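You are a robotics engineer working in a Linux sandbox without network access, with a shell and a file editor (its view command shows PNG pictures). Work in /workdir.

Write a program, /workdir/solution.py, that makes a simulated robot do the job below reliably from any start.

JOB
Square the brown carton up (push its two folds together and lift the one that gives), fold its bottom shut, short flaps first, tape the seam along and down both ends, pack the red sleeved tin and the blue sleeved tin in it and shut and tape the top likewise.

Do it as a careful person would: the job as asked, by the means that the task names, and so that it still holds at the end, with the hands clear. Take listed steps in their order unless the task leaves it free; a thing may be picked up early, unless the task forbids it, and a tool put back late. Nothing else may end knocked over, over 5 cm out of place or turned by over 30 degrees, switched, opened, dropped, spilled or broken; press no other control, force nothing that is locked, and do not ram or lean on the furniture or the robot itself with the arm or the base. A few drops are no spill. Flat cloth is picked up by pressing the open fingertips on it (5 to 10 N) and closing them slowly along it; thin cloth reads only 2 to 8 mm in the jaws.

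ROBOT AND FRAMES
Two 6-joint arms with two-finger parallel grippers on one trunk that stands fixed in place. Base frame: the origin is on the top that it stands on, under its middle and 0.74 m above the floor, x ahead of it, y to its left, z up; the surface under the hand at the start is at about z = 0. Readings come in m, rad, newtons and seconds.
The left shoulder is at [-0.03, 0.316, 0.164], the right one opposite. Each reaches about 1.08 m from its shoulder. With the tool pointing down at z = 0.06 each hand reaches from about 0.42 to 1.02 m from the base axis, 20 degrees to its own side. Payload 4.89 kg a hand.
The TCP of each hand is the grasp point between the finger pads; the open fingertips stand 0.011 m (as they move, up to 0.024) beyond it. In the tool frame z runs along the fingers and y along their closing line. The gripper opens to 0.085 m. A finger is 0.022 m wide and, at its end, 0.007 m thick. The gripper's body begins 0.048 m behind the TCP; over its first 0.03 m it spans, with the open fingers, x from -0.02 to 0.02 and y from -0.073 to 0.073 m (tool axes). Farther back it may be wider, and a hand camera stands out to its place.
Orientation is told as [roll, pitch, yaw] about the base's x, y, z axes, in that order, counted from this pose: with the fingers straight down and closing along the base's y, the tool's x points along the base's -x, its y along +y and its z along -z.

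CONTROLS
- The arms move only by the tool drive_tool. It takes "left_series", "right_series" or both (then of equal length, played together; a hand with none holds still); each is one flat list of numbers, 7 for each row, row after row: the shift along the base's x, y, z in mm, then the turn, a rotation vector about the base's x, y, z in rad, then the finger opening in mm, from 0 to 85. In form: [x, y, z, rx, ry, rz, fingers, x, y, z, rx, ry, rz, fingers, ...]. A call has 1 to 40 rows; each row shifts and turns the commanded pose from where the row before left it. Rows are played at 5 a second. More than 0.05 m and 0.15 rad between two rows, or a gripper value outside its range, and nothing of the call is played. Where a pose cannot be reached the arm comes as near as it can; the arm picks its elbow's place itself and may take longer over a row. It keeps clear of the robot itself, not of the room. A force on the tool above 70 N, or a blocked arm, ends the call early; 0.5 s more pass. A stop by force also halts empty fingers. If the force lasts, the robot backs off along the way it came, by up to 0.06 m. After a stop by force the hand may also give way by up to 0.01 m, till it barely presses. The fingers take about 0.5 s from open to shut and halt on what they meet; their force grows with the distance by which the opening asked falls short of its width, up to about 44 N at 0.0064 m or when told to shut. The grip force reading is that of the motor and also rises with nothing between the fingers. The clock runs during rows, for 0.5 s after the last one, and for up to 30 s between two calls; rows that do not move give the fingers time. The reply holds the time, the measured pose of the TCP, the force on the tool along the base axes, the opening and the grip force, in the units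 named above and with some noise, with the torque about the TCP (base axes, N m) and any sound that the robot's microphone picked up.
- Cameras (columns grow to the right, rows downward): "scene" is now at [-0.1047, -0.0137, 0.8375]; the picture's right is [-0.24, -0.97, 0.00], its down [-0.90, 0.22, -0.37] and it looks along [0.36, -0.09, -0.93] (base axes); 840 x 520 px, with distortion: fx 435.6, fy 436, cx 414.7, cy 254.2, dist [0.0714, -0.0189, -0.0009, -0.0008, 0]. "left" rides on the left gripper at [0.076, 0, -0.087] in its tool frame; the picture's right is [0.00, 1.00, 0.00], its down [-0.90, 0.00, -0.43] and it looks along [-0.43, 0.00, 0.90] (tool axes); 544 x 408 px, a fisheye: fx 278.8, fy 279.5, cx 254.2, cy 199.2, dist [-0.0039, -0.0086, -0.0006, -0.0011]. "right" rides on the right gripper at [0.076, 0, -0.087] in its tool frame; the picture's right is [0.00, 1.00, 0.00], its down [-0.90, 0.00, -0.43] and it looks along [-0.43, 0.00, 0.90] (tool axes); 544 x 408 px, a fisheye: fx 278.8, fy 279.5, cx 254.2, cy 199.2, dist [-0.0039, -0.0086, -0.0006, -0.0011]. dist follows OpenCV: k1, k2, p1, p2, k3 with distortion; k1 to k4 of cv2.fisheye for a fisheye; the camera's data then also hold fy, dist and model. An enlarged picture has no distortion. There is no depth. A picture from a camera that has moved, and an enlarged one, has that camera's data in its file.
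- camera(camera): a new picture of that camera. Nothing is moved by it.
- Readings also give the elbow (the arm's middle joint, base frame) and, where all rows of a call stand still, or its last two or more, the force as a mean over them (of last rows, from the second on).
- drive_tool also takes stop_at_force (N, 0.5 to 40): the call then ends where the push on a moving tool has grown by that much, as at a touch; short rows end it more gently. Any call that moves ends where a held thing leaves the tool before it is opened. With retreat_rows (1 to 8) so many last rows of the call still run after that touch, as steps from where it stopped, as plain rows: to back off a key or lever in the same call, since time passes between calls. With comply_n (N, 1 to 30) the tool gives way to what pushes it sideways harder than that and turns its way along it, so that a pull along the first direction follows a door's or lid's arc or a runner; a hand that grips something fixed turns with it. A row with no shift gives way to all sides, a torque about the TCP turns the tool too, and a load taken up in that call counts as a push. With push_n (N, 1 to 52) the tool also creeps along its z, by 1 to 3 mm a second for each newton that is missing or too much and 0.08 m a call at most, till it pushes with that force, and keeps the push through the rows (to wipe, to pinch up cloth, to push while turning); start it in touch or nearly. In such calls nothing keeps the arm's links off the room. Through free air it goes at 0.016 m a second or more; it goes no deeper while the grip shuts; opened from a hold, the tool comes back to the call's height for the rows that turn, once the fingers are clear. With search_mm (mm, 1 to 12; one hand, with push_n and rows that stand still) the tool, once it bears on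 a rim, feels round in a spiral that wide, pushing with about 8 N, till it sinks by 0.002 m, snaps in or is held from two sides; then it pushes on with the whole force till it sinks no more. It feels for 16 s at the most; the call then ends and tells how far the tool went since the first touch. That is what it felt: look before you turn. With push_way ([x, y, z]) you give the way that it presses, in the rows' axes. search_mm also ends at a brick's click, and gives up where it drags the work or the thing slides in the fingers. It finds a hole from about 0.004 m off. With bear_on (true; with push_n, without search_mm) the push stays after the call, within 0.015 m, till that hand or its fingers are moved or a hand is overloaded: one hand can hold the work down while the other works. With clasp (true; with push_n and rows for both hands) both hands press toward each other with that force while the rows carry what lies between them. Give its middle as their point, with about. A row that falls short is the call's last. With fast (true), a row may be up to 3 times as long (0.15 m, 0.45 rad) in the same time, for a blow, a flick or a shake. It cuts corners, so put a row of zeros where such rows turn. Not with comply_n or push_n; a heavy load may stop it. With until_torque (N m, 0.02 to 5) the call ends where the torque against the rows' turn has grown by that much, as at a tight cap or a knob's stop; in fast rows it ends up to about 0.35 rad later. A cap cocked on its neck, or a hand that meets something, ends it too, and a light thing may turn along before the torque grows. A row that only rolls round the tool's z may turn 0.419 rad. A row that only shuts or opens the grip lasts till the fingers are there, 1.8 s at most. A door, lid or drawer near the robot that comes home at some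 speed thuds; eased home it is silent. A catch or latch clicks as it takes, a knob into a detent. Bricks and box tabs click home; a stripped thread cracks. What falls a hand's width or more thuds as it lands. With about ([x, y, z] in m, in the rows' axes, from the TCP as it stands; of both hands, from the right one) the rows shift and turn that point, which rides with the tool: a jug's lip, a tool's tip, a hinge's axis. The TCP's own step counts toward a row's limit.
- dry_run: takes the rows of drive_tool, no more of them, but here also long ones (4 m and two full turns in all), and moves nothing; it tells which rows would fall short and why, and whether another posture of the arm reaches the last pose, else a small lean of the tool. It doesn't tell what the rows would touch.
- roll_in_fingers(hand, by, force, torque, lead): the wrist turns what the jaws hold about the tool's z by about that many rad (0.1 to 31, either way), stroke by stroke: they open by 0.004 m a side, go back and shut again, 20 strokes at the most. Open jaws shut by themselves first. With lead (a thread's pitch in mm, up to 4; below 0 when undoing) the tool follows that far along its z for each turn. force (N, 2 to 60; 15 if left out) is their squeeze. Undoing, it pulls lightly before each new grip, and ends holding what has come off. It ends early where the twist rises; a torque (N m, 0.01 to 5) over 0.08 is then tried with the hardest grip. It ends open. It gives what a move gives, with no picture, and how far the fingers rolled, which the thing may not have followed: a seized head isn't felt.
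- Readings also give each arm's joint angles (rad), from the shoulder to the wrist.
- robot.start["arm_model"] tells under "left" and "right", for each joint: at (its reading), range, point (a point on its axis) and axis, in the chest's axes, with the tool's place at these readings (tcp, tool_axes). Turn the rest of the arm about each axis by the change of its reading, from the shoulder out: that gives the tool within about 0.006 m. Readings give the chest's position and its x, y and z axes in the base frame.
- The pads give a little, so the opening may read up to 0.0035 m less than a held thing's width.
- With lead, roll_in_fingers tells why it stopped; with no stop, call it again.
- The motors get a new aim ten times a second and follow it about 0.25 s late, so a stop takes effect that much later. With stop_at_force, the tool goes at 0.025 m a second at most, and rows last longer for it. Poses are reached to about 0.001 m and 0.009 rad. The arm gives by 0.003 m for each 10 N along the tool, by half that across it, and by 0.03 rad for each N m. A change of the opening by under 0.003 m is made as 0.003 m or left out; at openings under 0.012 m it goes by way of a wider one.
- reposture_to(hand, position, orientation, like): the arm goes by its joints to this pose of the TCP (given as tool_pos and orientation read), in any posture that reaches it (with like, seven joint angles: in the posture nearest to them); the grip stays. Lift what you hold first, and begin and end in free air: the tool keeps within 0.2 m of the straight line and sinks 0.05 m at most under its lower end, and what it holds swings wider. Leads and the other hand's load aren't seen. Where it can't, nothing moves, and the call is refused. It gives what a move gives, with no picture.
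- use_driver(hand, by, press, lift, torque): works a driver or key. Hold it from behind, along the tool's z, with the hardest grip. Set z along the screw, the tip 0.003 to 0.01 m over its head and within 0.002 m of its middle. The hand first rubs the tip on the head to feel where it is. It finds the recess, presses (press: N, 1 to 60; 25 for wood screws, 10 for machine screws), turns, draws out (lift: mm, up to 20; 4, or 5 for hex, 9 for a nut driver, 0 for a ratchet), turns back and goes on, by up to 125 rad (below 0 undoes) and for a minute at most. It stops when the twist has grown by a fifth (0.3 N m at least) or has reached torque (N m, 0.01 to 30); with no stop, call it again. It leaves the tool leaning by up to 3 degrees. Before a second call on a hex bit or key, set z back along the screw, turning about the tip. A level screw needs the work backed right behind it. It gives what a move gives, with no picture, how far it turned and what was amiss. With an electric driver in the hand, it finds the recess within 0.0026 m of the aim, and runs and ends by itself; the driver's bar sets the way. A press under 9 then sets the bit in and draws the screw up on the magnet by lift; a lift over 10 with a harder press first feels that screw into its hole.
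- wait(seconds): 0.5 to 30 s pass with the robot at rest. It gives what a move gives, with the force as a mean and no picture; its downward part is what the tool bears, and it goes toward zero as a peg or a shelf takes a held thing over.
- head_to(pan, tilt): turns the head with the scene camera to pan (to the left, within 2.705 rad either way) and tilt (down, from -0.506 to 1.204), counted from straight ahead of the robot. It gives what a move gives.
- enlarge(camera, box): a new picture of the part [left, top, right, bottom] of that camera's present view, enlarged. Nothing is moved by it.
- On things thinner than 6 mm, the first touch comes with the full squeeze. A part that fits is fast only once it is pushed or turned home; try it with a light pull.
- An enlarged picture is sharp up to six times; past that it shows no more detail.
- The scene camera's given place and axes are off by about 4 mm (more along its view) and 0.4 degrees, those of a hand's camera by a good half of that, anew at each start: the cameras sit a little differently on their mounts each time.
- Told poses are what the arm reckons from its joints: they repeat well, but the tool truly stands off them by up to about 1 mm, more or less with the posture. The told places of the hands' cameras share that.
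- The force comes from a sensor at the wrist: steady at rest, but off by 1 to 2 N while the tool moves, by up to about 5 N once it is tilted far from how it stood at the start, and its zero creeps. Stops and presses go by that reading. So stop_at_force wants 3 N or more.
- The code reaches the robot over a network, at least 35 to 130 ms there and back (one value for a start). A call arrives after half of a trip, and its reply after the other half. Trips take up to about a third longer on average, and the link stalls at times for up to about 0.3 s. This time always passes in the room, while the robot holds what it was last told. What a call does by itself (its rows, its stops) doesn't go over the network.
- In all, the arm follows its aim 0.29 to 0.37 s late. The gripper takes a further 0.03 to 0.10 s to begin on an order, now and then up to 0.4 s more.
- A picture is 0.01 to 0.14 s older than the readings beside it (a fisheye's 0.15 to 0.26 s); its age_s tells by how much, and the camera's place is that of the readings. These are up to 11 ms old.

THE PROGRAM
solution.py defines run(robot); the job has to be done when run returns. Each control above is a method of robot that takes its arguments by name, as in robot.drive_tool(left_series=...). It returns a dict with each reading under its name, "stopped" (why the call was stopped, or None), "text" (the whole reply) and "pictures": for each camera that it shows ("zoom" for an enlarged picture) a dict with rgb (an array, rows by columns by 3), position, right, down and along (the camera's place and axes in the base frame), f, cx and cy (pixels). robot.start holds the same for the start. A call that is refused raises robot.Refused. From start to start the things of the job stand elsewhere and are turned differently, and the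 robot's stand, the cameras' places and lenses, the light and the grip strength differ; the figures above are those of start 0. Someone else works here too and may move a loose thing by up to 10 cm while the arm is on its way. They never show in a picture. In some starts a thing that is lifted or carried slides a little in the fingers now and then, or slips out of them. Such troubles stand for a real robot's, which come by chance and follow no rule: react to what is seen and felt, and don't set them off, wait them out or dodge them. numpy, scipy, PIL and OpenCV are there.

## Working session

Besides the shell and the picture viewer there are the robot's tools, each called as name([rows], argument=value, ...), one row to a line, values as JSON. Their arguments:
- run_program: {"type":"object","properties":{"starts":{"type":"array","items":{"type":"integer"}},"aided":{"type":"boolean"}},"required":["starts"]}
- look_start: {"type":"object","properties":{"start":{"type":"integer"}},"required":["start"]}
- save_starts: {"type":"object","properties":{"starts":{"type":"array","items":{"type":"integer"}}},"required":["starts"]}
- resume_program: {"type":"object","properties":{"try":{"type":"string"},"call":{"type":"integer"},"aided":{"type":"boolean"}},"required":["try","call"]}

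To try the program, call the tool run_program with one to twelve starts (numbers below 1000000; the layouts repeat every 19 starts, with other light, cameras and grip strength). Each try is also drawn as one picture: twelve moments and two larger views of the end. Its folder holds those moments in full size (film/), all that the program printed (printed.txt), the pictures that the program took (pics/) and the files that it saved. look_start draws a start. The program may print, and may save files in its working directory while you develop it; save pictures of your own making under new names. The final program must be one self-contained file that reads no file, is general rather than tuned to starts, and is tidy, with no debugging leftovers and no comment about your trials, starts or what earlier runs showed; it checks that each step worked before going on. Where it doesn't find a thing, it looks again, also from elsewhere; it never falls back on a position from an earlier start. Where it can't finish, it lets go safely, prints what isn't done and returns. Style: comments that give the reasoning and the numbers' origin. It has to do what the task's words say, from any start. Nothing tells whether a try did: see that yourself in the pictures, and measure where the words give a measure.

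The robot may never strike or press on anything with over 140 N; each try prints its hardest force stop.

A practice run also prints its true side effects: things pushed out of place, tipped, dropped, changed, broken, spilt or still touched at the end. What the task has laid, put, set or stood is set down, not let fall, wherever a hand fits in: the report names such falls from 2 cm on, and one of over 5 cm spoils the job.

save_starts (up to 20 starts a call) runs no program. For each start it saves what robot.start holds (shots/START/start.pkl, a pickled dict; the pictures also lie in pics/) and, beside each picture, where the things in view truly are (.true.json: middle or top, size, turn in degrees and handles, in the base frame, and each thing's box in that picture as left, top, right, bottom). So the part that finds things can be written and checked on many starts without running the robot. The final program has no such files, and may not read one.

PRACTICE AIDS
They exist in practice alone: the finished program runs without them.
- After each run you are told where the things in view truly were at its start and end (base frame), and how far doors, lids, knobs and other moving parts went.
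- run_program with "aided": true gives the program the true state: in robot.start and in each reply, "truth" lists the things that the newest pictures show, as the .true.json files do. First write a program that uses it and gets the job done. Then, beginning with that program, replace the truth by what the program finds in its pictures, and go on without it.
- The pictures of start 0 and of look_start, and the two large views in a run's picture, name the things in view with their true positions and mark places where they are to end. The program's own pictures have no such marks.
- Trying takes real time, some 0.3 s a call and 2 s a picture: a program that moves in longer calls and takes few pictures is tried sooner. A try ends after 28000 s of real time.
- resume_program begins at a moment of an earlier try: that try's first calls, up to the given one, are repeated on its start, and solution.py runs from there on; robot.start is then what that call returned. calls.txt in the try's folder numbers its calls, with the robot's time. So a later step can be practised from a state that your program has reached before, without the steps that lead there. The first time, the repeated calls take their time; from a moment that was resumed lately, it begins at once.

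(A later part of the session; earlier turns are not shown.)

```bash
cd /workdir; cat src/c_things.py; cat dev/see.py; cat dev/spy.py
```

```text
# ----------------------------------------------------------------------------------------- things

# The carton: 0.2 x 0.15 x 0.1 m inside, of 4 mm card, its flaps hinged at the card's inner face.
CARD, FLAP = 0.004, 0.075
INNER = np.array([0.1, 0.075, 0.05])   # half sizes
OUTER = INNER + CARD
# Lying flat, its frame is at the middle of the wide wall that lies on the table, x towards the fold
# that gives and y towards its top. The other fold stays on the table.
FIXED_FOLD, GIVING_FOLD, FLAT_HALF_WIDTH = -0.1, 0.25, INNER[2] + FLAP
FLAT_MIDDLE = (FIXED_FOLD + GIVING_FOLD) / 2
UPPER_WALL = np.array([INNER[0] - 0.01, FLAT_HALF_WIDTH, 2 * CARD])   # half sizes, with its flaps, short of the hands at its ends

# A tin's frame is on the table under its middle, x along it.
TIN = np.array([0.0585, 0.0285, 0.021])   # half sizes
TINS = "red tin", "blue tin"

# The tape gun lies on its side. Its frame is on the table under the middle of its outline, x to the
# nose, y to the roll's side.
ROLLER, ROLLER_RADIUS = np.array([0.141, -0.05, 0.029]), 0.0125
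HANDLE_LINE, HANDLE_WIDTH = -0.018, 0.022
GUN_BALLS = np.array(
    [[0.141, -0.05, z, 0.0135] for z in (0.012, 0.029, 0.046)] + [[0.115, -0.035, z, 0.02] for z in (0.018, 0.04)]
    + [[0.085, -0.025, 0.029, 0.034], [-0.015, -0.025, 0.025, 0.033]]
    + [[0.033 + 0.028 * cos(a), 0.0095 + 0.028 * sin(a), 0.029, 0.033] for a in range(0, 360, 60)]
    + [[x, HANDLE_LINE, 0.029, 0.018] for x in np.arange(-0.14, -0.03, 0.025)])
TIN_BALLS = np.array([[x, y, TIN[2], 0.024] for x in (-0.04, 0, 0.04) for y in (-0.01, 0.01)])
BALLS = {"gun": GUN_BALLS, **{name: TIN_BALLS for name in TINS}}
WIDTHS = {"gun": (0.015, 0.029), **{name: (0.035, 0.064) for name in TINS}}   # in the jaws; a fallen tin may lie on its side

# Blocks of the loose things: middle and half sizes.
BLOCKS = {"gun": [([0.033, 0.0095, 0.029], [0.05, 0.05, 0.029]), ([0.11, -0.035, 0.029], [0.045, 0.028, 0.029]),
                  ([-0.085, HANDLE_LINE, 0.027], [0.068, 0.012, 0.02])],
          "carton": [([FLAT_MIDDLE, 0, 0.006], [0.175, FLAT_HALF_WIDTH, 0.006])],
          **{name: [(TIN[2] * Z, TIN)] for name in TINS}}


def blocks_of(name, place):
    return [(place @ pose(middle), np.array(half)) for middle, half in BLOCKS[name]]


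def load_of(name, grip):
    """A held thing as balls in the tool frame; `grip` is the tool's pose in the thing's frame."""
    return laid_out(inverse(grip), BALLS[name])[0]


def footprint(x_from, x_to, half_width, step=0.025):
    """A rectangle on the table as a grid of points (balls without size)."""
    return np.array([[x, y, 0.005, 0] for x in sweep(x_from, x_to, step) for y in sweep(-half_width, half_width, step)])


CARTON_POINTS = footprint(FIXED_FOLD, GIVING_FOLD, FLAT_HALF_WIDTH)


FLAP_SIDES = X, -X, Y, -Y   # the short flaps, then the long ones


class Box:
    """The opened carton. Its frame is at the middle of its walls, x along the seams, z to its top."""

    def __init__(self, frame, shut=(), folded=(0, 0, 0, 0), angle=90):
        self.shut = shut       # the ends that are taped: -1 the bottom, 1 the top
        self.folded = folded   # how far each upper flap is folded in
        self.angle = angle     # between its walls
        self.low, self.high = (end * (OUTER + Z * (0 if end in shut else FLAP - CARD)) for end in (-1, 1))
        self.frame = raised(frame, -self.lowest(frame))
        self.upper_end = round(frame[2, 2])   # 0 while it lies on a wall
        self.flat_ends = shut + (self.upper_end,) * (min(folded[2:]) > 80)   # only tape keeps long flaps that far down

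    def but(self, **changes):
        return Box(**{"frame": self.frame, "shut": self.shut, "folded": self.folded, "angle": self.angle, **changes})

    def lowest(self, frame):
        return apply(frame, list(product(*zip(self.low, self.high))))[:, 2].min()

    def points(self):
        """A grid through the box with its flaps, as balls without size in its own frame."""
        return np.array([[*point, 0] for point in product(*[sweep(low, high, 0.04) for low, high in zip(self.low, self.high)])])

    def ground(self):
        """The frame on the table under it with x along the seam, pointing away from the robot or to its left."""
        x, y, yaw = table_place(self.frame)
        return on_table(x, y, 45 + wrapped(yaw - 45, 180))

    def top(self):
        """Height of the upper long flaps' outside once they are shut."""
        return self.frame[2, 3] + OUTER[2]

    def long_flap(self, side):
        """For the upper long flap on one side of the ground frame: its crease's pose, y outward, and its angle."""
        crease = self.ground() @ on_table(0, 0, 90 - 90 * side) @ pose([0, INNER[1], self.top() - CARD])
        return crease, self.folded[2 if crease[:3, 1] @ self.frame[:3, 1] > 0 else 3]

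    def solid(self):
        return [(self.frame @ pose((self.low + self.high) / 2), (self.high - self.low) / 2)]

    def walls(self):
        """Blocks for the box standing open at the top, with all its upper flaps up."""
        height = (self.top() - CARD + FLAP) / 2
        return [(self.ground() @ pose(side * axis * (OUTER - CARD / 2) + Z * height),
                 OUTER * (X + Y - axis) + axis * CARD / 2 + Z * height) for axis in (X, Y) for side in (1, -1)]

    def body(self, *extras):
        """Blocks for the standing box up to its shut upper flaps, and more given in its ground frame."""
        parts = [(Z * self.top() / 2, OUTER * (X + Y) + Z * self.top() / 2), *extras]
        return [(self.ground() @ pose(middle), np.array(half)) for middle, half in parts]

    def roofed(self):
        """Blocks for the standing box with its upper long flaps sprung back half way."""
        return self.body(([0, 0, self.top()], [INNER[0], 0.04, 0.05]))

    def blocks(self):
        return self.roofed() if min(self.folded[2:]) > 40 else self.solid()

    def plates(self):
        """The walls, flaps and taped ends, each as a corner and the two sides from there; and the edges that show."""
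        half = INNER + CARD / 2
        slant = 2 * half[1] * (X * cos(self.angle) - Y * sin(self.angle))   # the wall at +y stays where it is
        behind, ahead = half * (Y - X), half * (Y + X)
        feet = (ahead + slant, ahead), (behind, behind + slant), (ahead, behind), (behind + slant, ahead + slant)
        plates = [(a - half * Z, b - a, 2 * half * Z) for a, b in feet]
        edges = [(a - half * Z, a + half * Z) for a, _ in feet]
        for end in (1, -1):
            if end in self.flat_ends:
                plates.append((behind + end * half * Z, ahead - behind, slant))
                edges += [(a + end * half * Z, b + end * half * Z) for a, b in feet]
                continue
            for (a, b), side, angle in zip(feet, FLAP_SIDES, self.folded if end == self.upper_end else (0, 0, 0, 0)):
                hinge = end * Z * (INNER[2] - CARD * abs(side[0]))   # the short flaps' creases lie lower
                a, b, flap = a + hinge, b + hinge, FLAP * (end * Z * cos(angle) - side * sin(angle))
                plates.append((a, b - a, flap))
                edges += [(a + flap, b + flap), (a, a + flap), (b, b + flap)] + [(a, b)] * int(angle > 25)
        return np.array(plates), edges


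# helpers for perception tests
import sys,glob,json,time,re,pickle
sys.path.insert(0,'/workdir/dev')
import numpy as np, cv2, xlib, lay
src=''.join(open('/workdir/src/'+f).read() for f in('a_geo.py','b_arm.py','c_things.py','d_see.py','e_job.py'))
S=type(sys)('S'); open('/tmp/SRC.py','w').write(src); exec(compile(src,'/tmp/SRC.py','exec'),S.__dict__)
np.set_printoptions(precision=3,suppress=True,linewidth=200)
def truth(r):
    T={}
    for l in open(r+'/truth.jsonl'):
        for t in json.loads(l)['truth']: T[t['name']]=t
    return T
def hiding(ql=None,qr=None):
    b=[S.Arm(h).body(np.array(q) if q is not None else S.FOLDED_BACK,0.085,S.NO_LOAD)[0] for h,q in(('left',ql),('right',qr))]
    return S.robot_balls(b)
def overlay(pic,rgb,outline,frame,col=(0,255,0)):
    for look,(pts,out) in outline.groups:
        for u in pic.project(S.apply(frame,pts.reshape(-1,3))): cv2.circle(rgb,(int(round(u[0]*4)),int(round(u[1]*4))),3,col,-1,cv2.LINE_AA,2)
def shots(r):
    """(log entry, picture data) for each picture of a dev run"""
    L=[json.loads(l) for l in open(r+'/truth.jsonl')]; F=[f for f in sorted(glob.glob(r+'/pics/*.png')) if '/000_' not in f]
    F=F[-len(L):]; return [(l,xlib.loadpic(f),f) for l,f in zip(L,F)]
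class FakeCell:
    def __init__(s,l,D):
        s.arms=s.left,s.right=S.Arm('left'),S.Arm('right')
        for a,q,w in zip(s.arms,l['q'],l['w']): a.joints=np.array(q); a.width=w; a.tool=a.shape(a.joints)[0]
        s.robot=s; s.D=D
    def camera(s,camera): return {'pictures':{camera:s.D}}
    def wait(s,t): pass
    def other(s,a): return s.right if a is s.left else s.left
def picture_of(l,D):
    c=FakeCell(l,D); e=S.Eyes(c); e.mount=np.array(l['corr'])
    return e.scene_picture(D) if l['cam'] in('scene','zoom') else e.hand_picture(getattr(c,l['cam']))
def mm(f): p=S.table_place(f); return '(%.0f %.0f %.1f)'%(p[0]*1000,p[1]*1000,p[2])
def true_place(l,name):
    n,d={'carton':('brown carton',0),'gun':('red tape gun',0),'red tin':('red sleeved tin',90),'blue tin':('blue sleeved tin',90)}[name]
    return next((S.on_table(*t['centre'][:2],t['yaw']+d) for t in l['truth'] or () if t['name']==n),None)
def sheet(ims,cols,W,path='/workdir/v/a.png'):
    ims=[cv2.resize(i,(W,int(W*i.shape[0]/i.shape[1])),interpolation=cv2.INTER_AREA) for i in ims]; H=max(i.shape[0] for i in ims)
    ims=[cv2.copyMakeBorder(i,0,H-i.shape[0],0,0,0) for i in ims]; ims+=[ims[0]*0]*(-len(ims)%cols)
    cv2.imwrite(path,np.vstack([np.hstack(ims[i:i+cols]) for i in range(0,len(ims),cols)])[...,::-1])
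def box_of(v): return S.Box(np.array(v[0]),tuple(v[1]),tuple(v[2]),v[3])
def masked(p,D):
    rgb=D['rgb'].copy(); m=p.image[...,3]<0.5; rgb[m]=(rgb[m]*0.6+np.array([0,0,90])).astype('u1'); return rgb
def logged(r):
    """(log entry, picture data) from replies.pkl"""
    r=sorted(glob.glob('/workdir/runs/%s*'%r))[-1]; L={}
    for l in open(r+'/truth.jsonl'): l=json.loads(l); L[l['call']]=l
    g=open(r+'/replies.pkl','rb')
    while True:
        try: k,name,rep=pickle.load(g)
        except EOFError: return
        if k in L and rep.get('pictures'): yield L[k],list(rep['pictures'].values())[0]
def job_at(r,step,call=None):
    """a Job in the state logged before a step; with call, the arms as after that call"""
    import io
    r=sorted(glob.glob('/workdir/runs/%s*'%r))[-1]
    class U(pickle.Unpickler):
        def find_class(s,m,n): return getattr(S,n) if not m.startswith(('numpy','builtins')) else super().find_class(m,n)
    k,n,(d,blocks,clutter,mount,pan,last,ov,arms)=U(open(r+'/state%02d.pkl'%step,'rb')).load()
    if call:
        g=open(r+'/replies.pkl','rb')
        while True:
            k,name,rep=pickle.load(g)
            if k>call: break
            if 'left_tool_pos' in rep: last=rep
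    rob=type('R',(),{'start':last,'Refused':KeyError})(); j=S.Job(rob); j.__dict__.update(d); j.cell.blocks,j.cell.clutter=blocks,clutter
    j.box=j.box and box_of(j.box); j.shapes=[box_of(b) for b in j.shapes]; j.rolling_site=j.rolling_site and box_of(j.rolling_site)
    return j
NAMES='base shoulder upper elbow fore w1 w2 w3 links fingers camera block'.split()
def why(cell,arm,tool,opening=0.085,load=S.NO_LOAD,other=None):
    q=arm.solve(tool)[0]; balls,own=arm.body(q,opening,load); part=[NAMES[k] for k in S.BALL_PART]+['load']*len(load); o={'own':round(own*1000)}
    for n in ['clutter',*cell.blocks]:
        r=np.hypot(S.map_value(cell.clutter,balls[:,:3]),np.maximum(balls[:,2]-S.CLUTTER_HEIGHT,0))-balls[:,3] if n=='clutter' else np.min([S.block_distance(balls[:,:3],*b) for b in cell.blocks[n]] or [1+0*balls[:,3]],0)-balls[:,3]
        r[:S.BALL_COUNTS[0]]=1
        if r.min()<0.03: o[n]=(part[r.argmin()],round(r.min()*1000))
    ob=cell.other(arm).balls() if other is None else other
    D=S.norm(balls[:,None,:3]-ob[None,:,:3])-balls[:,None,3]-ob[None,:,3]; i,k=np.unravel_index(D.argmin(),D.shape); o['arms']=(part[i],NAMES[S.BALL_PART[k]],round(D.min()*1000),round(float(S.room_between(balls[None],ob)[0])*1000))
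    return o


# ---- dev: logging
import time as _time, json as _json, traceback as _tb, pickle as _pickle
np.set_printoptions(precision=4,suppress=True,linewidth=200)
_LOG=open('log.txt','a',buffering=1)
def log(*a): print(*a,file=_LOG)
def _mm(f): p=table_place(f); return '(%.0f %.0f %.1f)'%(p[0]*1000,p[1]*1000,p[2])
REPLAY={}
class Spy:
    def __init__(s,robot): s.robot=robot; s.start=robot.start; s.Refused=robot.Refused; s.n=globals().get('CALL0',0); s.truth={}; s.cell=None; s.t=0; s.new={}; s.last={k:v for k,v in robot.start.items() if k!='pictures'}
    def __getattr__(s,name):
        def f(**kw):
            debug=kw.pop('debug',False)
            if s.n+1 in REPLAY:
                was,r=REPLAY[s.n+1]; assert was==name,(s.n+1,was,name)
            else: r=getattr(s.robot,name)(**kw)
            s.n+=1; s.t=r.get('time',s.t)
            keep={k:v for k,v in r.items() if k!='pictures' or (name in('camera','enlarge') and not debug and globals().get('KEEP',True))}
            with open('replies.pkl','ab') as g: _pickle.dump((s.n,name,keep),g)
            if 'left_tool_pos' in r: s.last={k:v for k,v in r.items() if k!='pictures'}
            if name in('camera','enlarge'): s.new={}
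            for t in r.get('truth') or (): s.truth[t['name']]=t; s.new[t['name']]=t
            fr=[x for x in _tb.extract_stack() if x.name not in('_run_code','_run_module_as_main','run_path','_run_module_code','f','drive','play','run','<lambda>','w','<module>','accomplish','attempt','_press')][-2:]
            o='%d %s t=%.0f'%(s.n,'/'.join('%s:%d'%(x.name,x.lineno) for x in fr),s.t)
            if name in('camera','enlarge'):
                with open('truth.jsonl','a') as g: g.write(_json.dumps({'call':s.n,'cam':kw['camera'] if name=='camera' else 'zoom','truth':r.get('truth'),'q':[a.joints.tolist() for a in s.cell.arms],'w':[float(a.width) for a in s.cell.arms],'corr':s.job.eyes.mount.tolist(),'box':None if s.job.box is None else _bx(s.job.box),'shapes':[_bx(b) for b in s.job.shapes],'by':[x.name for x in _tb.extract_stack()][-6:-1],'held':{k:(v[0],v[1].tolist()) for k,v in s.job.held.items()},'places':{n:p.tolist() for n,p in s.job.places.items()},'step':s.step})+'\n')
                log(o,name,kw['camera'])
            elif name in('drive_tool','wait'):
                for h in [k[:-7] for k in kw if k.endswith('series')] or ['left','right']:
                    o+=' |%s p%s F%s M%s w%.1f'%(h[0],np.round(np.array(r[h+'_tool_pos'])*1000).astype(int).tolist(),r[h+'_wrist_force'],r[h+'_wrist_torque'],r[h+'_grip_width']*1000)
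                if r.get('heard'): o+=' H:'+str(r['heard'])[:60]
                if r['stopped']: o+=' STOP '+str(r['stopped'])[:90]
                if 'out of reach' in r['text']: o+=' REACH '+[l for l in r['text'].split('\n') if 'out of reach' in l][0][-110:]
                log(o.replace(', ',','))
            return r
        return f
def _true(spy,name):
    n,d={'carton':('brown carton',0),'gun':('red tape gun',0),'red tin':('red sleeved tin',90),'blue tin':('blue sleeved tin',90)}[name]
    t=spy.new.get(n); return '-' if t is None else _mm(on_table(*t['centre'][:2],t['yaw']+d))
def _wrap(cls,name,show):
    g=getattr(cls,name)
    def w(*a,**k):
        r=g(*a,**k); show(r,*a); return r
    setattr(cls,name,w)
_find=find
def find(picture,name,near=None):
    r=_find(picture,name,near); log('  find',name,'-' if r[0] is None else _mm(r[0]),'%.2f'%r[1],'true',_true(SPY,name)); return r
def _bx(b): return [b.frame.tolist(),[int(x) for x in b.shut],[float(x) for x in b.folded],float(b.angle)]
def _ub(v): return Box(np.array(v[0]),tuple(v[1]),tuple(v[2]),v[3])
_wrap(Eyes,'flat_carton',lambda r,s,p: log('  carton',_mm(r),'true',_true(SPY,'carton')))
_fa=find_again
def find_again(picture,name,places):
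    r=_fa(picture,name,places)
    if r[1]<0.5 or not is_near(r[0],places[name],0.005,3): log('  again',name,_mm(r[0]),'%.2f'%r[1],'was',_mm(places[name]),'true',_true(SPY,name))
    return r
def _showbox(b):
    T=SPY.new; f=b.frame; t=T.get('brown carton'); i=T.get('brown carton inside'); tr=None; ax=0 if abs(f[2,0])<0.5 else 1
    if i is not None and abs(f[2,2])>0.9: tr=np.array(i['top'][:2]),i['yaw']
    elif t is not None: tr=(np.array(t['centre'])-turn(Z,wrapped(t['yaw']-heading(f[:3,ax]),90))@f[:3,:3]@[0,0.077,0])[:2],t['yaw']
    return '(%.0f %.0f %.1f) up%d %s a%.0f'%(f[0,3]*1000,f[1,3]*1000,heading(f[:3,ax]),b.upper_end,[round(x) for x in b.folded],b.angle)+('' if tr is None else ' err(%.0f %.0f %.1f)'%(*(f[:2,3]-tr[0])*1000,wrapped(heading(f[:3,ax])-tr[1],90)))
def _flaps(): return ' '.join('%s=%.0f'%(''.join(w[0] for w in k.split()[2:4]),t['now']) for k,t in sorted(SPY.new.items()) if 'now' in t and 'carton' in k)
_fb=find_box
def find_box(picture,shapes,c):
    r=_fb(picture,shapes,c); log('  find_box',_showbox(r[0]),'%.2f'%r[1]); return r
_wrap(Eyes,'box',lambda r,*a: log('  BOX',_showbox(r[0]),_flaps()))
_wrap(Eyes,'tins_in',lambda r,*a: log('  TINS IN',r,[(k[:4],t['centre'],t['yaw']) for k,t in SPY.new.items() if 'sleeved' in k]))
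_wrap(Eyes,'grip_on_gun',lambda r,s,a,g: log('  GUN IN HAND roller off',(apply(g@inverse(r),ROLLER)-ROLLER)*1000,'pitch %.1f'%np.degrees(twist(r,g)[1])))
_st=shows_tape
def shows_tape(p,b,*e):
    r=_st(p,b,*e); log('  TAPE',e,r); return r
_w=Cell.press
def _press(s,arm,direction,*a):
    _w(s,arm,direction,*a); j=SPY.job
    if len(arm.load): log('      roller',np.round(apply(inverse(j.box.ground())@s.left.tool@inverse(j.held['left'][1]),ROLLER)*1000,1),'F',np.round(j.box.ground()[:3,:3].T@(s.left.force-a[-1]),1))
Cell.press=_press
_b=Cell.begin
def _begin(c,*moves,**k): log('  rooms',[round(m.room*1000) for m in moves]); _b(c,*moves,**k)
Cell.begin=_begin
_init=Trouble.__init__
def _tinit(s,*a):
    _init(s,*a); fr=[x for x in _tb.extract_stack() if x.name not in('_run_code','_run_module_as_main','run_path','_run_module_code','run','<module>','_tinit','accomplish','attempt','w')]
    if not any(x.name in('best','will_do','rolling') for x in fr[:-1]): log('  !!TROUBLE',a,' '.join('%s:%d'%(x.name,x.lineno) for x in fr))
Trouble.__init__=_tinit
def _state(job):
    d={k:v for k,v in job.__dict__.items() if k not in('cell','eyes','plan','left','right')}; d['box']=job.box and _bx(job.box); d['shapes']=[_bx(b) for b in job.shapes]; d["rolling_site"]=job.rolling_site and _bx(job.rolling_site)
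    return d,job.cell.blocks,job.cell.clutter,job.eyes.mount,job.eyes.pan,SPY.last,job.eyes.overview and {**job.eyes.overview.__dict__,'image':np.zeros((520,840,1),'u1'),'blurred':{}},[(a.aim,a.opening,a.load) for a in job.cell.arms]
def flaps(tag='',box=[300,120,520,300]):
    SPY.enlarge(camera='scene',box=box,debug=True); log('   ',tag,_flaps(),[(t['top'],t['yaw']) for k,t in SPY.new.items() if k=='brown carton inside'])
def dev_job(robot):
    global SPY
    SPY=Spy(robot); job=SPY.job=Job(SPY); SPY.cell=job.cell; SPY.step=''
    return job
def run(robot):
    first=0
    if globals().get('STATE') and robot.start['time']>0:
        import base64,zlib
        first,n,(d,blocks,clutter,mount,pan,*more,arms)=_pickle.loads(zlib.decompress(base64.b64decode(STATE)))
        REPLAY.update(_pickle.loads(zlib.decompress(base64.b64decode(REPLIES))))
        if not globals().get('AFTER'): robot.start=more[0]
        job=dev_job(robot); SPY.n,job.cell.blocks,job.cell.clutter,job.eyes.mount,job.eyes.pan=n,blocks,clutter,mount,pan; job.__dict__.update(d)
        job.box=job.box and _ub(job.box); job.shapes=[_ub(b) for b in job.shapes]; job.rolling_site=job.rolling_site and _ub(job.rolling_site)
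        for a,(a.aim,a.opening,a.load) in zip(job.cell.arms,arms): pass
        if more[1]: job.eyes.overview=Picture.__new__(Picture); job.eyes.overview.__dict__.update(more[1])
        if globals().get('AFTER'):
            for a in job.cell.arms: a.aim=a.tool; a.opening=a.width
            AFTER(job)
    else: job=dev_job(robot)
    t0=_time.time(); done=[]
    steps=[('survey',job.survey),('plan',job.choose_sites)]+[(s[0],partial(job.accomplish,s[1:])) for s in job.steps()]
    try:
        for k,(what,step) in list(enumerate(steps))[first:globals().get('LAST')]:
            _pickle.dump((k,SPY.n,_state(job)),open('state%02d.pkl'%k,'wb')); SPY.step=what
            log('STEP %d %s real %.0f'%(k,what,_time.time()-t0)); done.append('%d@%d'%(k,SPY.n)); step()
            if k==1: log('  sites W',_mm(job.taping_site),'T',_mm(job.turning_site),job.sense,'S',_mm(job.squaring_site),_mm(job.rolling_site.frame),'gun',_mm(job.gun_spot))
        _pickle.dump((k+1,SPY.n,_state(job)),open('state%02d.pkl'%(k+1),'wb')); print('done')
    except Trouble as e:
        print('GAVE UP in',k,what,':',e,[(x.name,x.lineno) for x in _tb.extract_tb(e.__traceback__)][1:])
        try: SPY.camera(camera='scene',debug=True)
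        except Exception: pass
    print('steps',' '.join(done[-3:]),'real %.0f'%(_time.time()-t0))
```

```bash
cd /workdir; cat /tmp/k.txt; grep -E '^(STEP|  )' runs/071_start45/log.txt | grep -vE 'roller|rooms|find_box' | sed -n 1,60p | cut -c1-200
```

```text
STEP 0 survey real 0
  find gun (235 -634 25.9) 0.56 true -
  find red tin (107 -92 11.5) 0.60 true (107 -90 11.0)
  find blue tin (416 -23 103.9) 0.50 true (416 -23 -75.0)
  find carton (336 -222 -127.9) 0.55 true (333 -222 -128.0)
STEP 1 plan real 11
  sites W (335 -74 45.0) T (330 -80 25.0) 1 S (330 -100 -90.0) (330 -100 -90.0) gun (240 -320 180.0)
STEP 2 square the carton real 40
  find blue tin (416 -24 104.6) 0.45 true (416 -23 -75.0)
  again blue tin (416 -24 104.5) 0.45 was (416 -23 103.9) true (416 -23 -75.0)
  find red tin (106 -72 166.4) 0.25 true (107 -90 11.0)
  again red tin (103 -91 10.6) 0.32 was (107 -92 11.5) true (107 -90 11.0)
  !!TROUBLE ('the red tin is not where it was',) park_tins:1902 move_tin:1914 pick:1861 loose_thing:1237
  find carton (335 -221 -127.6) 0.50 true -
  again carton (335 -221 -127.5) 0.50 was (336 -222 -127.9) true -
  carton (334 -221 -127.6) true (333 -222 -128.0)
  find blue tin (528 15 89.5) 0.51 true (525 15 -90.0)
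  find red tin (107 -93 11.3) 0.60 true (107 -90 11.0)
  find red tin (103 -74 169.2) 0.26 true (107 -90 11.0)
  again red tin (103 -91 10.4) 0.32 was (107 -93 11.3) true (107 -90 11.0)
  !!TROUBLE ('the red tin is not where it was',) park_tins:1902 move_tin:1914 pick:1861 loose_thing:1237
  find carton (335 -221 -127.7) 0.49 true (333 -222 -128.0)
  again carton (335 -221 -127.7) 0.49 was (334 -221 -127.6) true (333 -222 -128.0)
  carton (333 -221 -127.4) true (333 -222 -128.0)
  find blue tin (528 15 89.2) 0.51 true (525 15 -90.0)
  find red tin (107 -91 11.3) 0.60 true (107 -90 11.0)
  find red tin (79 -74 159.8) 0.26 true (107 -90 11.0)
  again red tin (102 -91 10.4) 0.31 was (107 -91 11.3) true (107 -90 11.0)
  !!TROUBLE ('the red tin is not where it was',) park_tins:1902 move_tin:1914 pick:1861 loose_thing:1237
  find carton (335 -221 -127.7) 0.49 true (333 -222 -128.0)
  again carton (335 -221 -127.7) 0.49 was (333 -221 -127.4) true (333 -222 -128.0)
  carton (334 -221 -127.6) true (333 -222 -128.0)
  find blue tin (528 15 89.2) 0.51 true (525 15 -90.0)
  find red tin (107 -92 11.9) 0.60 true (107 -90 11.0)
  find red tin (107 -71 165.8) 0.26 true (107 -90 11.0)
  again red tin (103 -91 10.6) 0.31 was (107 -92 11.9) true (107 -90 11.0)
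  !!TROUBLE ('the red tin is not where it was',) park_tins:1902 move_tin:1914 pick:1861 loose_thing:1237
  find carton (335 -221 -127.7) 0.49 true (333 -222 -128.0)
  again carton (335 -221 -127.6) 0.49 was (334 -221 -127.6) true (333 -222 -128.0)
  carton (334 -221 -127.7) true (333 -222 -128.0)
  find blue tin (528 15 89.4) 0.51 true (525 15 -90.0)
  find red tin (107 -92 11.4) 0.60 true (107 -90 11.0)
  find red tin (105 -70 169.0) 0.26 true (107 -90 11.0)
  again red tin (103 -91 10.3) 0.32 was (107 -92 11.4) true (107 -90 11.0)
  !!TROUBLE ('the red tin is not where it was',) park_tins:1902 move_tin:1914 pick:1861 loose_thing:1237
  find carton (335 -221 -127.7) 0.50 true (333 -222 -128.0)
  again carton (335 -221 -127.7) 0.50 was (334 -221 -127.7) true (333 -222 -128.0)
  carton (334 -222 -127.7) true (333 -222 -128.0)
  find blue tin (528 15 89.4) 0.51 true (525 15 -90.0)
  find red tin (107 -92 11.4) 0.60 true (107 -90 11.0)
  find red tin (104 -74 169.2) 0.26 true (107 -90 11.0)
  again red tin (102 -91 10.6) 0.31 was (107 -92 11.4) true (107 -90 11.0)
  !!TROUBLE ('the red tin is not where it was',) park_tins:1902 move_tin:1914 pick:1861 loose_thing:1237
  find carton (335 -221 -127.7) 0.50 true (333 -222 -128.0)
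  again carton (335 -221 -127.7) 0.50 was (334 -222 -127.7) true (333 -222 -128.0)
  carton (334 -222 -127.7) true (333 -222 -128.0)
  find blue tin (528 15 89.2) 0.51 true (525 15 -90.0)
  find red tin (107 -92 11.6) 0.60 true (107 -90 11.0)
  find carton (336 -222 -128.1) 0.49 true (333 -222 -128.0)
  again carton (336 -222 -128.1) 0.49 was (334 -222 -127.7) true (333 -222 -128.0)
```

```bash
cd /workdir; sed -n 1,290p src/d_see.py
```

```text
# ---------------------------------------------------------------------------------------- pictures

# Colours are handled as logarithms of red, green and blue. Differences of these do not change with
# the light's strength or cast. Each vector below weighs them into one quality.
LIGHT = np.array([1, 1, 1]) / 3
RED = np.array([1, -1.7, 0.7])      # about 1 more on sleeve and gun than on wood, card or tape
BLUE = np.array([-1, 0, 1])         # about 1.5 more on the blue sleeve, 0.5 more on anything grey
CONTRAST = np.array([LIGHT, [3, -3, 0], [0, -3, 3]])   # hue counts thrice, as it varies little in wood


class Picture:
    """A camera's picture. The balls `hiding` mask the robot's own parts; `mount` is the camera's true pose in its told one."""

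    def __init__(self, data, hiding, mount=np.eye(4)):
        camera = pose(data["position"], np.column_stack([data["right"], data["down"], data["along"]])) @ mount
        self.position, self.rotation = camera[:3, 3], camera[:3, :3]
        self.focal, self.centre = np.array([data["f"], data.get("fy", data["f"])]), np.array([data["cx"], data["cy"]])
        self.model, self.distortion = data.get("model"), data.get("dist")
        self.image = np.dstack([np.log(data["rgb"].astype(np.float32) + 8), np.ones(data["rgb"].shape[:2], np.float32)])
        self.blurred = {}
        self.hide(hiding)

    def project(self, points):
        x, y, z = np.moveaxis(((points - self.position) @ self.rotation).astype(np.float32), -1, 0)
        if self.model == "fisheye":
            radius = np.hypot(x, y) + 1e-9
            angle = np.arctan2(radius, z)
            scale = angle * np.polyval([*self.distortion[3::-1], 1], angle ** 2) / radius
            x, y = x * scale, y * scale
        else:
            x, y = (np.clip(v / np.maximum(z, 0.01), -1.5, 1.5) for v in (x, y))
            if self.model:
                k1, k2, p1, p2, k3 = map(float, self.distortion)
                square = x * x + y * y
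                scale = 1 + square * (k1 + square * (k2 + square * k3))
                x, y = (x * scale + 2 * p1 * x * y + p2 * (square + 2 * x * x),
                        y * scale + 2 * p2 * x * y + p1 * (square + 2 * y * y))
        return (np.stack([x, y], -1) * self.focal + self.centre).astype(np.float32)

    def hide(self, balls):
        """Mark what lies behind these balls as not seen."""
        seen = self.image[..., 3].copy()
        for *centre, radius in balls:
            sight = centre - self.position
            if sight @ self.rotation[:, 2] > radius:
                across = axes(sight, self.rotation[:, 0])
                rim = [centre + radius * across @ [cos(angle), sin(angle), 0] for angle in range(0, 360, 30)]
                cv2.fillConvexPoly(seen, np.rint(self.project(np.array(rim))).astype(np.int32), 0)
        self.image, self.blurred = np.dstack([self.image[..., :3], seen]), {}

    def sample(self, points, blur):
        """The colours at these points, smoothed over `blur` metres there, and how far each is seen (0 to 1)."""
        pixels = self.project(points).reshape(-1, 2)
        sigma = max(0.5, round(2 * blur * self.focal[0] / norm(points.reshape(-1, 3)[0] - self.position)) / 2)
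        if sigma not in self.blurred:
            self.blurred[sigma] = cv2.GaussianBlur(self.image, (0, 0), sigma)
        rows = np.resize(pixels, (len(pixels) // 1000 + 1, 1000, 2))   # remap takes no very long rows
        values = cv2.remap(self.blurred[sigma], rows, None, cv2.INTER_LINEAR).reshape(-1, 4)[:len(pixels)]
        values = values.reshape(points.shape[:-1] + (4,))
        return values[..., :3], values[..., 3]


def step_of(colour, strength):
    """An edge with about this much more of a colour on its inside."""
    return lambda inside, on, outside: (inside - outside) @ colour / strength


def any_step(inside, on, outside):
    return norm((inside - outside) @ CONTRAST.T) / 0.3


def dark_line(strength):
    return lambda inside, on, outside: (np.minimum(inside @ LIGHT, outside @ LIGHT) - on @ LIGHT) / strength


def any_edge(*colours):
    return np.maximum(any_step(*colours), dark_line(0.3)(*colours))


PIECE = 4   # samples to a piece of an edge; they are averaged first, which evens out wood grain and noise
UNSEEN = 0.33   # what a piece out of sight scores: more than a missing one, less than one that is met


def straight(a, b, outward, pieces):
    """An edge from a to b as sample points, and the direction across it."""
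    share = ((np.arange(pieces * PIECE) + 0.5) / (pieces * PIECE)).reshape(pieces, PIECE, 1)
    points = np.array(a) * (1 - share) + np.array(b) * share
    return points, outward + 0 * points


def circle(middle, radius, pieces):
    angles = np.linspace(0, 360, pieces * PIECE, endpoint=False).reshape(pieces, PIECE, 1)
    outward = X * cos(angles) + Y * sin(angles)
    return middle + radius * outward, outward


def joined(*edges):
    return tuple(np.concatenate(part) for part in zip(*edges))


class Outline:
    """The edges by which a thing is known, in groups that each have their own look."""

    def __init__(self, *groups, possible=lambda frames: True):
        self.groups, self.pieces = groups, sum(len(points) for _, (points, _) in groups)
        self.possible = possible   # tells the poses where the thing can be at all

    def score(self, picture, frames, width, groups=None):
        """How well the edges are met (0 to 1) at each of the poses, probing `width` metres to either side."""
        total, count = np.zeros(len(frames)), 0
        for look, (points, outward) in self.groups[:groups]:
            probes = np.stack([points - width * outward, points, points + width * outward])
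            for first in range(0, len(frames), 2000):
                colours, seen = picture.sample(apply(frames[first:first + 2000], probes.reshape(-1, 3)), width / 2)
                strength = np.maximum(look(*np.moveaxis(colours.reshape(-1, *probes.shape).mean(3), 1, 0)), 0)
                is_seen = seen.reshape(-1, *probes.shape[:3]).min((1, 3)) > 0.95
                total[first:first + 2000] += np.where(is_seen, strength / (strength + 0.4), UNSEEN).sum(1)
            count += len(points)
        return total / count * self.possible(frames)

    def refine(self, picture, frame, width, reach=(0, 0), plane=np.eye(4)):
        """The best pose near one, moving along a plane, and its score. First all within `reach` (metres, degrees) are tried."""
        size = max(norm(points[..., :2]).max() for _, (points, _) in self.groups)
        finest = max(0.0015, 1.6 * norm(frame[:3, 3] - picture.position) / picture.focal[0])   # some pixels wide

        def best_of(shifts, turns, probe):
            steps = np.array(list(product(shifts, shifts, turns)))
            frames = plane @ shifted(inverse(plane) @ frame, steps)
            scores = self.score(picture, frames, probe) - 1e-4 * norm(steps / (np.abs(steps).max(0) + 1e-9))
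            return frames[scores.argmax()], scores.max(), not steps[scores.argmax()].any()

        frame = best_of(sweep(-reach[0], reach[0], width), sweep(-reach[1], reach[1], np.degrees(width / size)), width)[0]
        for probe in np.geomspace(width, finest / 4, 6):
            for _ in range(6):
                steps = np.array([-0.4, 0, 0.4]) * probe
                frame, score, stays = best_of(steps, np.degrees(steps / size), max(probe, finest))
                if stays:
                    break
        return frame, score

    def search(self, picture, points, pivots, yaws, width):
        """The best pose, and its score, of all that have one of the thing's `pivots` at one of the points."""
        if not len(points):
            return np.eye(4), 0
        frames = np.array([placed(np.array(pivot), 0 * Z, turn(Z, yaw)) for pivot, yaw in product(pivots, yaws)])
        frames = np.repeat(frames[None], len(points), 0)
        frames[..., :3, 3] += points[:, None]
        frames = frames.reshape(-1, 4, 4)
        frames = frames[np.argsort(-self.score(picture, frames, width, groups=1))[:3000]]
        frames, found = frames[np.argsort(-self.score(picture, frames, width))], []
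        while len(frames) and len(found) < 4:
            found.append(self.refine(picture, frames[0], width))
            frames = frames[np.abs(frames - frames[0]).max((1, 2)) > 0.06]
        return max(found, key=lambda result: result[1])


class TinOutline(Outline):
    """A sleeved tin, standing, or else fallen on its side or its top."""

    def __init__(self, colour):
        super().__init__(*self.edges(colour, *TIN[:2], 2 * TIN[2]))
        self.fallen = Outline(*self.edges(colour, 0.052, 0.022, 0.045))   # it tapers, so both show about this face

    @staticmethod
    def edges(colour, length, width, height, sleeve=0.0355):
        """Of each side's upper and lower edge, one borders the sleeve's colour, whichever way it is seen."""
        return (
            (step_of(colour, 1), joined(*[straight([s * sleeve, -width, height], [s * sleeve, width, height], s * X, 3) for s in (1, -1)])),
            (step_of(colour, 1), joined(*[straight([-sleeve, s * width, z], [sleeve, s * width, z], s * Y, 3) for s in (1, -1) for z in (0, height)])),
            (any_step, joined(*[straight([s * length, -width, height], [s * length, width, height], s * X, 2) for s in (1, -1)],
                              *[straight([e * sleeve, s * width, height], [e * length, s * width, height], s * Y, 1) for s in (1, -1) for e in (1, -1)])))

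    def score(self, *where, **options):
        return np.maximum(super().score(*where, **options), self.fallen.score(*where, **options) - 0.015)   # the less likely


HUB = np.array([0.033, 0.0095, 0.054])
SLIT = np.array([0.052, 0.0875, 0.01])   # the middle of one slit between the flat carton's upper flaps


def gun_outline():
    """The red hub and handle, the roll's rim and the roller's black end."""
    return Outline(
        (step_of(RED, 0.7), circle(HUB, 0.037, 10)),
        (step_of(RED, 0.7), joined(*[straight([-0.148, HANDLE_LINE + s * 0.0105, z], [-0.035, HANDLE_LINE + s * 0.0105, z], s * Y, 4)
                                     for s in (1, -1) for z in (0.014, 0.044)],
                                   *[straight([x, HANDLE_LINE - 0.007, 0.042], [x, HANDLE_LINE + 0.007, 0.042], s * X, 2)
                                     for x, s in ((-0.153, -1), (-0.025, 1))])),
        (any_step, circle(HUB, 0.053, 10)),
        (step_of(-LIGHT, 0.7), circle(ROLLER * (X + Y) + Z * HUB[2], ROLLER_RADIUS, 4)))


def carton_outline():
    """The flat carton's slits, rim and creases. The slits lie off its middle, which tells the two folds apart."""
    rim, crease, left, right = FLAT_HALF_WIDTH + 0.001, INNER[2], FIXED_FOLD + 0.003, GIVING_FOLD
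    return Outline(
        (dark_line(0.4), joined(*[straight([SLIT[0], s * (crease + 0.003), SLIT[2]], [SLIT[0], s * (rim - 0.003), SLIT[2]], X, 3) for s in (1, -1)])),
        (any_step, joined(*[straight([left, s * rim, 0.007], [SLIT[0], s * rim, 0.011], s * Y, 4) for s in (1, -1)],
                          *[straight([SLIT[0], s * rim, 0.013], [right, s * rim, 0.012], s * Y, 5) for s in (1, -1)],
                          straight([left, -rim, 0.007], [left, rim, 0.007], -X, 7), straight([right, -rim, 0.012], [right, rim, 0.012], X, 7))),
        (dark_line(0.05), joined(*[straight([left, s * crease, 0.008], [right, s * crease, 0.014], Y, 4) for s in (1, -1)])))


def box_outline(box, picture, clutter=None):
    """The box's edges that its own walls and flaps do not hide in a picture. Clutter has edges everywhere, but the box cannot be in it."""
    def possible(frames):
        return clutter is None or map_value(clutter, apply(frames, (OUTER - 0.025) * list(product((1, 0, -1), repeat=3)))).all(-1)

    plates, edges = box.plates()
    points, along = joined(*[straight(a, b, b - a, round(norm(b - a) / 0.035)) for a, b in edges])
    sight = unit(apply(inverse(box.frame), picture.position) - points)
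    hidden = np.zeros(len(points), bool)
    for corner, *sides in plates:
        normal = np.cross(*sides)
        distance = (corner - points) @ normal / (sight @ normal + 1e-12)
        shares = (points + distance[..., None] * sight - corner) @ np.transpose([side / (side @ side) for side in sides])
        hidden |= ((distance > 0.008) & (np.abs(shares - 0.5) < 0.495).all(-1)).any(1)
    return Outline((any_edge, (points[~hidden], unit(np.cross(along, sight))[~hidden])), possible=possible)


def fit_box(picture, box, reach=(0, 0), clutter=None):
    """The box at the best pose within `reach` (metres, degrees) of where it is thought to be, and its score."""
    for width in max(0.006, reach[0] / 14), 0.003:   # what it hides of itself changes as it is moved
        frame, score = box_outline(box, picture, clutter).refine(picture, box.frame, width, reach)
        box, reach = box.but(frame=frame), (0, 0)
    return box, score


def best_fit(picture, shapes, *search):
    return max((fit_box(picture, shape, *search) for shape in shapes), key=lambda result: result[1])


def find_box(picture, shapes, clutter):
    """The best of the shapes that the box may have, and its score. Unless one shows plainly in place, 12 cm around are searched."""
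    near = best_fit(picture, shapes, (0.018, 7))
    far = near if near[1] > BOX_PLAIN else best_fit(picture, shapes, (0.12, 35), clutter)
    return far if far[1] > near[1] + 0.05 else near


def best_shape(picture, shape_at, expected, angles):
    """The shape at that angle which meets most edges. It takes a whole piece more to overrule what is expected."""
    def merit(angle):
        box = shape_at(angle)
        outline = box_outline(box, picture)
        return (outline.score(picture, box.frame[None], 0.003)[0] - 0.5) * outline.pieces - np.clip(abs(angle - expected) / 12, 0, 1) ** 2

    return shape_at(max(angles, key=merit))


def fit_shape(picture, box):
    """The lying box with its walls, or the standing one with its upper flaps, at the angles that they show."""
    if not box.upper_end and not box.shut:
        return best_shape(picture, lambda angle: box.but(angle=angle), box.angle, box.angle + sweep(-8, 8, 1))
    for k in (2, 3, 0, 1) if box.upper_end and box.upper_end not in box.flat_ends else ():
        if k > 1 or max(box.folded[2:]) < 30:   # folded long flaps hide the short ones
            box = best_shape(picture, lambda angle: box.but(folded=box.folded[:k] + (angle,) + box.folded[k + 1:]), box.folded[k], range(-15, 79, 3))
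    return box


def shows_tape(picture, box, *stretches):
    """Whether tape lies all along these stretches of the standing box: the seam (0) and the end walls (-1, 1)."""
    for end in stretches:
        if end:
            line = [[end * OUTER[0], 0, box.top() - depth] for depth in sweep(0.008, 0.04, 0.004)]
        else:
            line = [[along, 0, box.top()] for along in sweep(-0.09, 0.09, 0.01)]
        colours, seen = picture.sample(apply(box.ground(), np.array(line) + np.array([[0 * Y], [0.045 * Y], [-0.045 * Y]])), 0.002)
        bare = (colours[1:].mean(0) - colours[0]) @ BLUE < 0.2   # the card beside it is bluer by about 0.5
        if (bare & (seen.min(0) > 0.95)).mean() > 0.25:
            return False
    return True


# The leaflets are A3 sheets on stands that lean back. Their frame is at the middle of the lower edge.
LEAFLET_HALF_WIDTH, LEAFLET_LENGTH, LEAFLET_SLOPE = 0.21, 0.297, X * sin(27) + Z * cos(27)


def leaflet_outline():
    foot = Y * LEAFLET_HALF_WIDTH
    return Outline(
        (step_of(LIGHT + BLUE, 0.8), straight(-foot, foot, -X, 8)),
        (step_of(LIGHT + BLUE, 0.8), joined(*[straight(s * foot, s * foot + 0.12 * LEAFLET_SLOPE, s * Y, 3) for s in (1, -1)])))


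def leaflet_block(place):
    """The sheet with 2 cm behind it."""
    return place @ pose(0 * Z, axes(LEAFLET_SLOPE, X)) @ pose([0.01, 0, LEAFLET_LENGTH / 2]), np.array([0.01, LEAFLET_HALF_WIDTH, LEAFLET_LENGTH / 2])


OUTLINES = {"gun": gun_outline(), "red tin": TinOutline(RED), "blue tin": TinOutline(BLUE / 1.5), "carton": carton_outline()}
```

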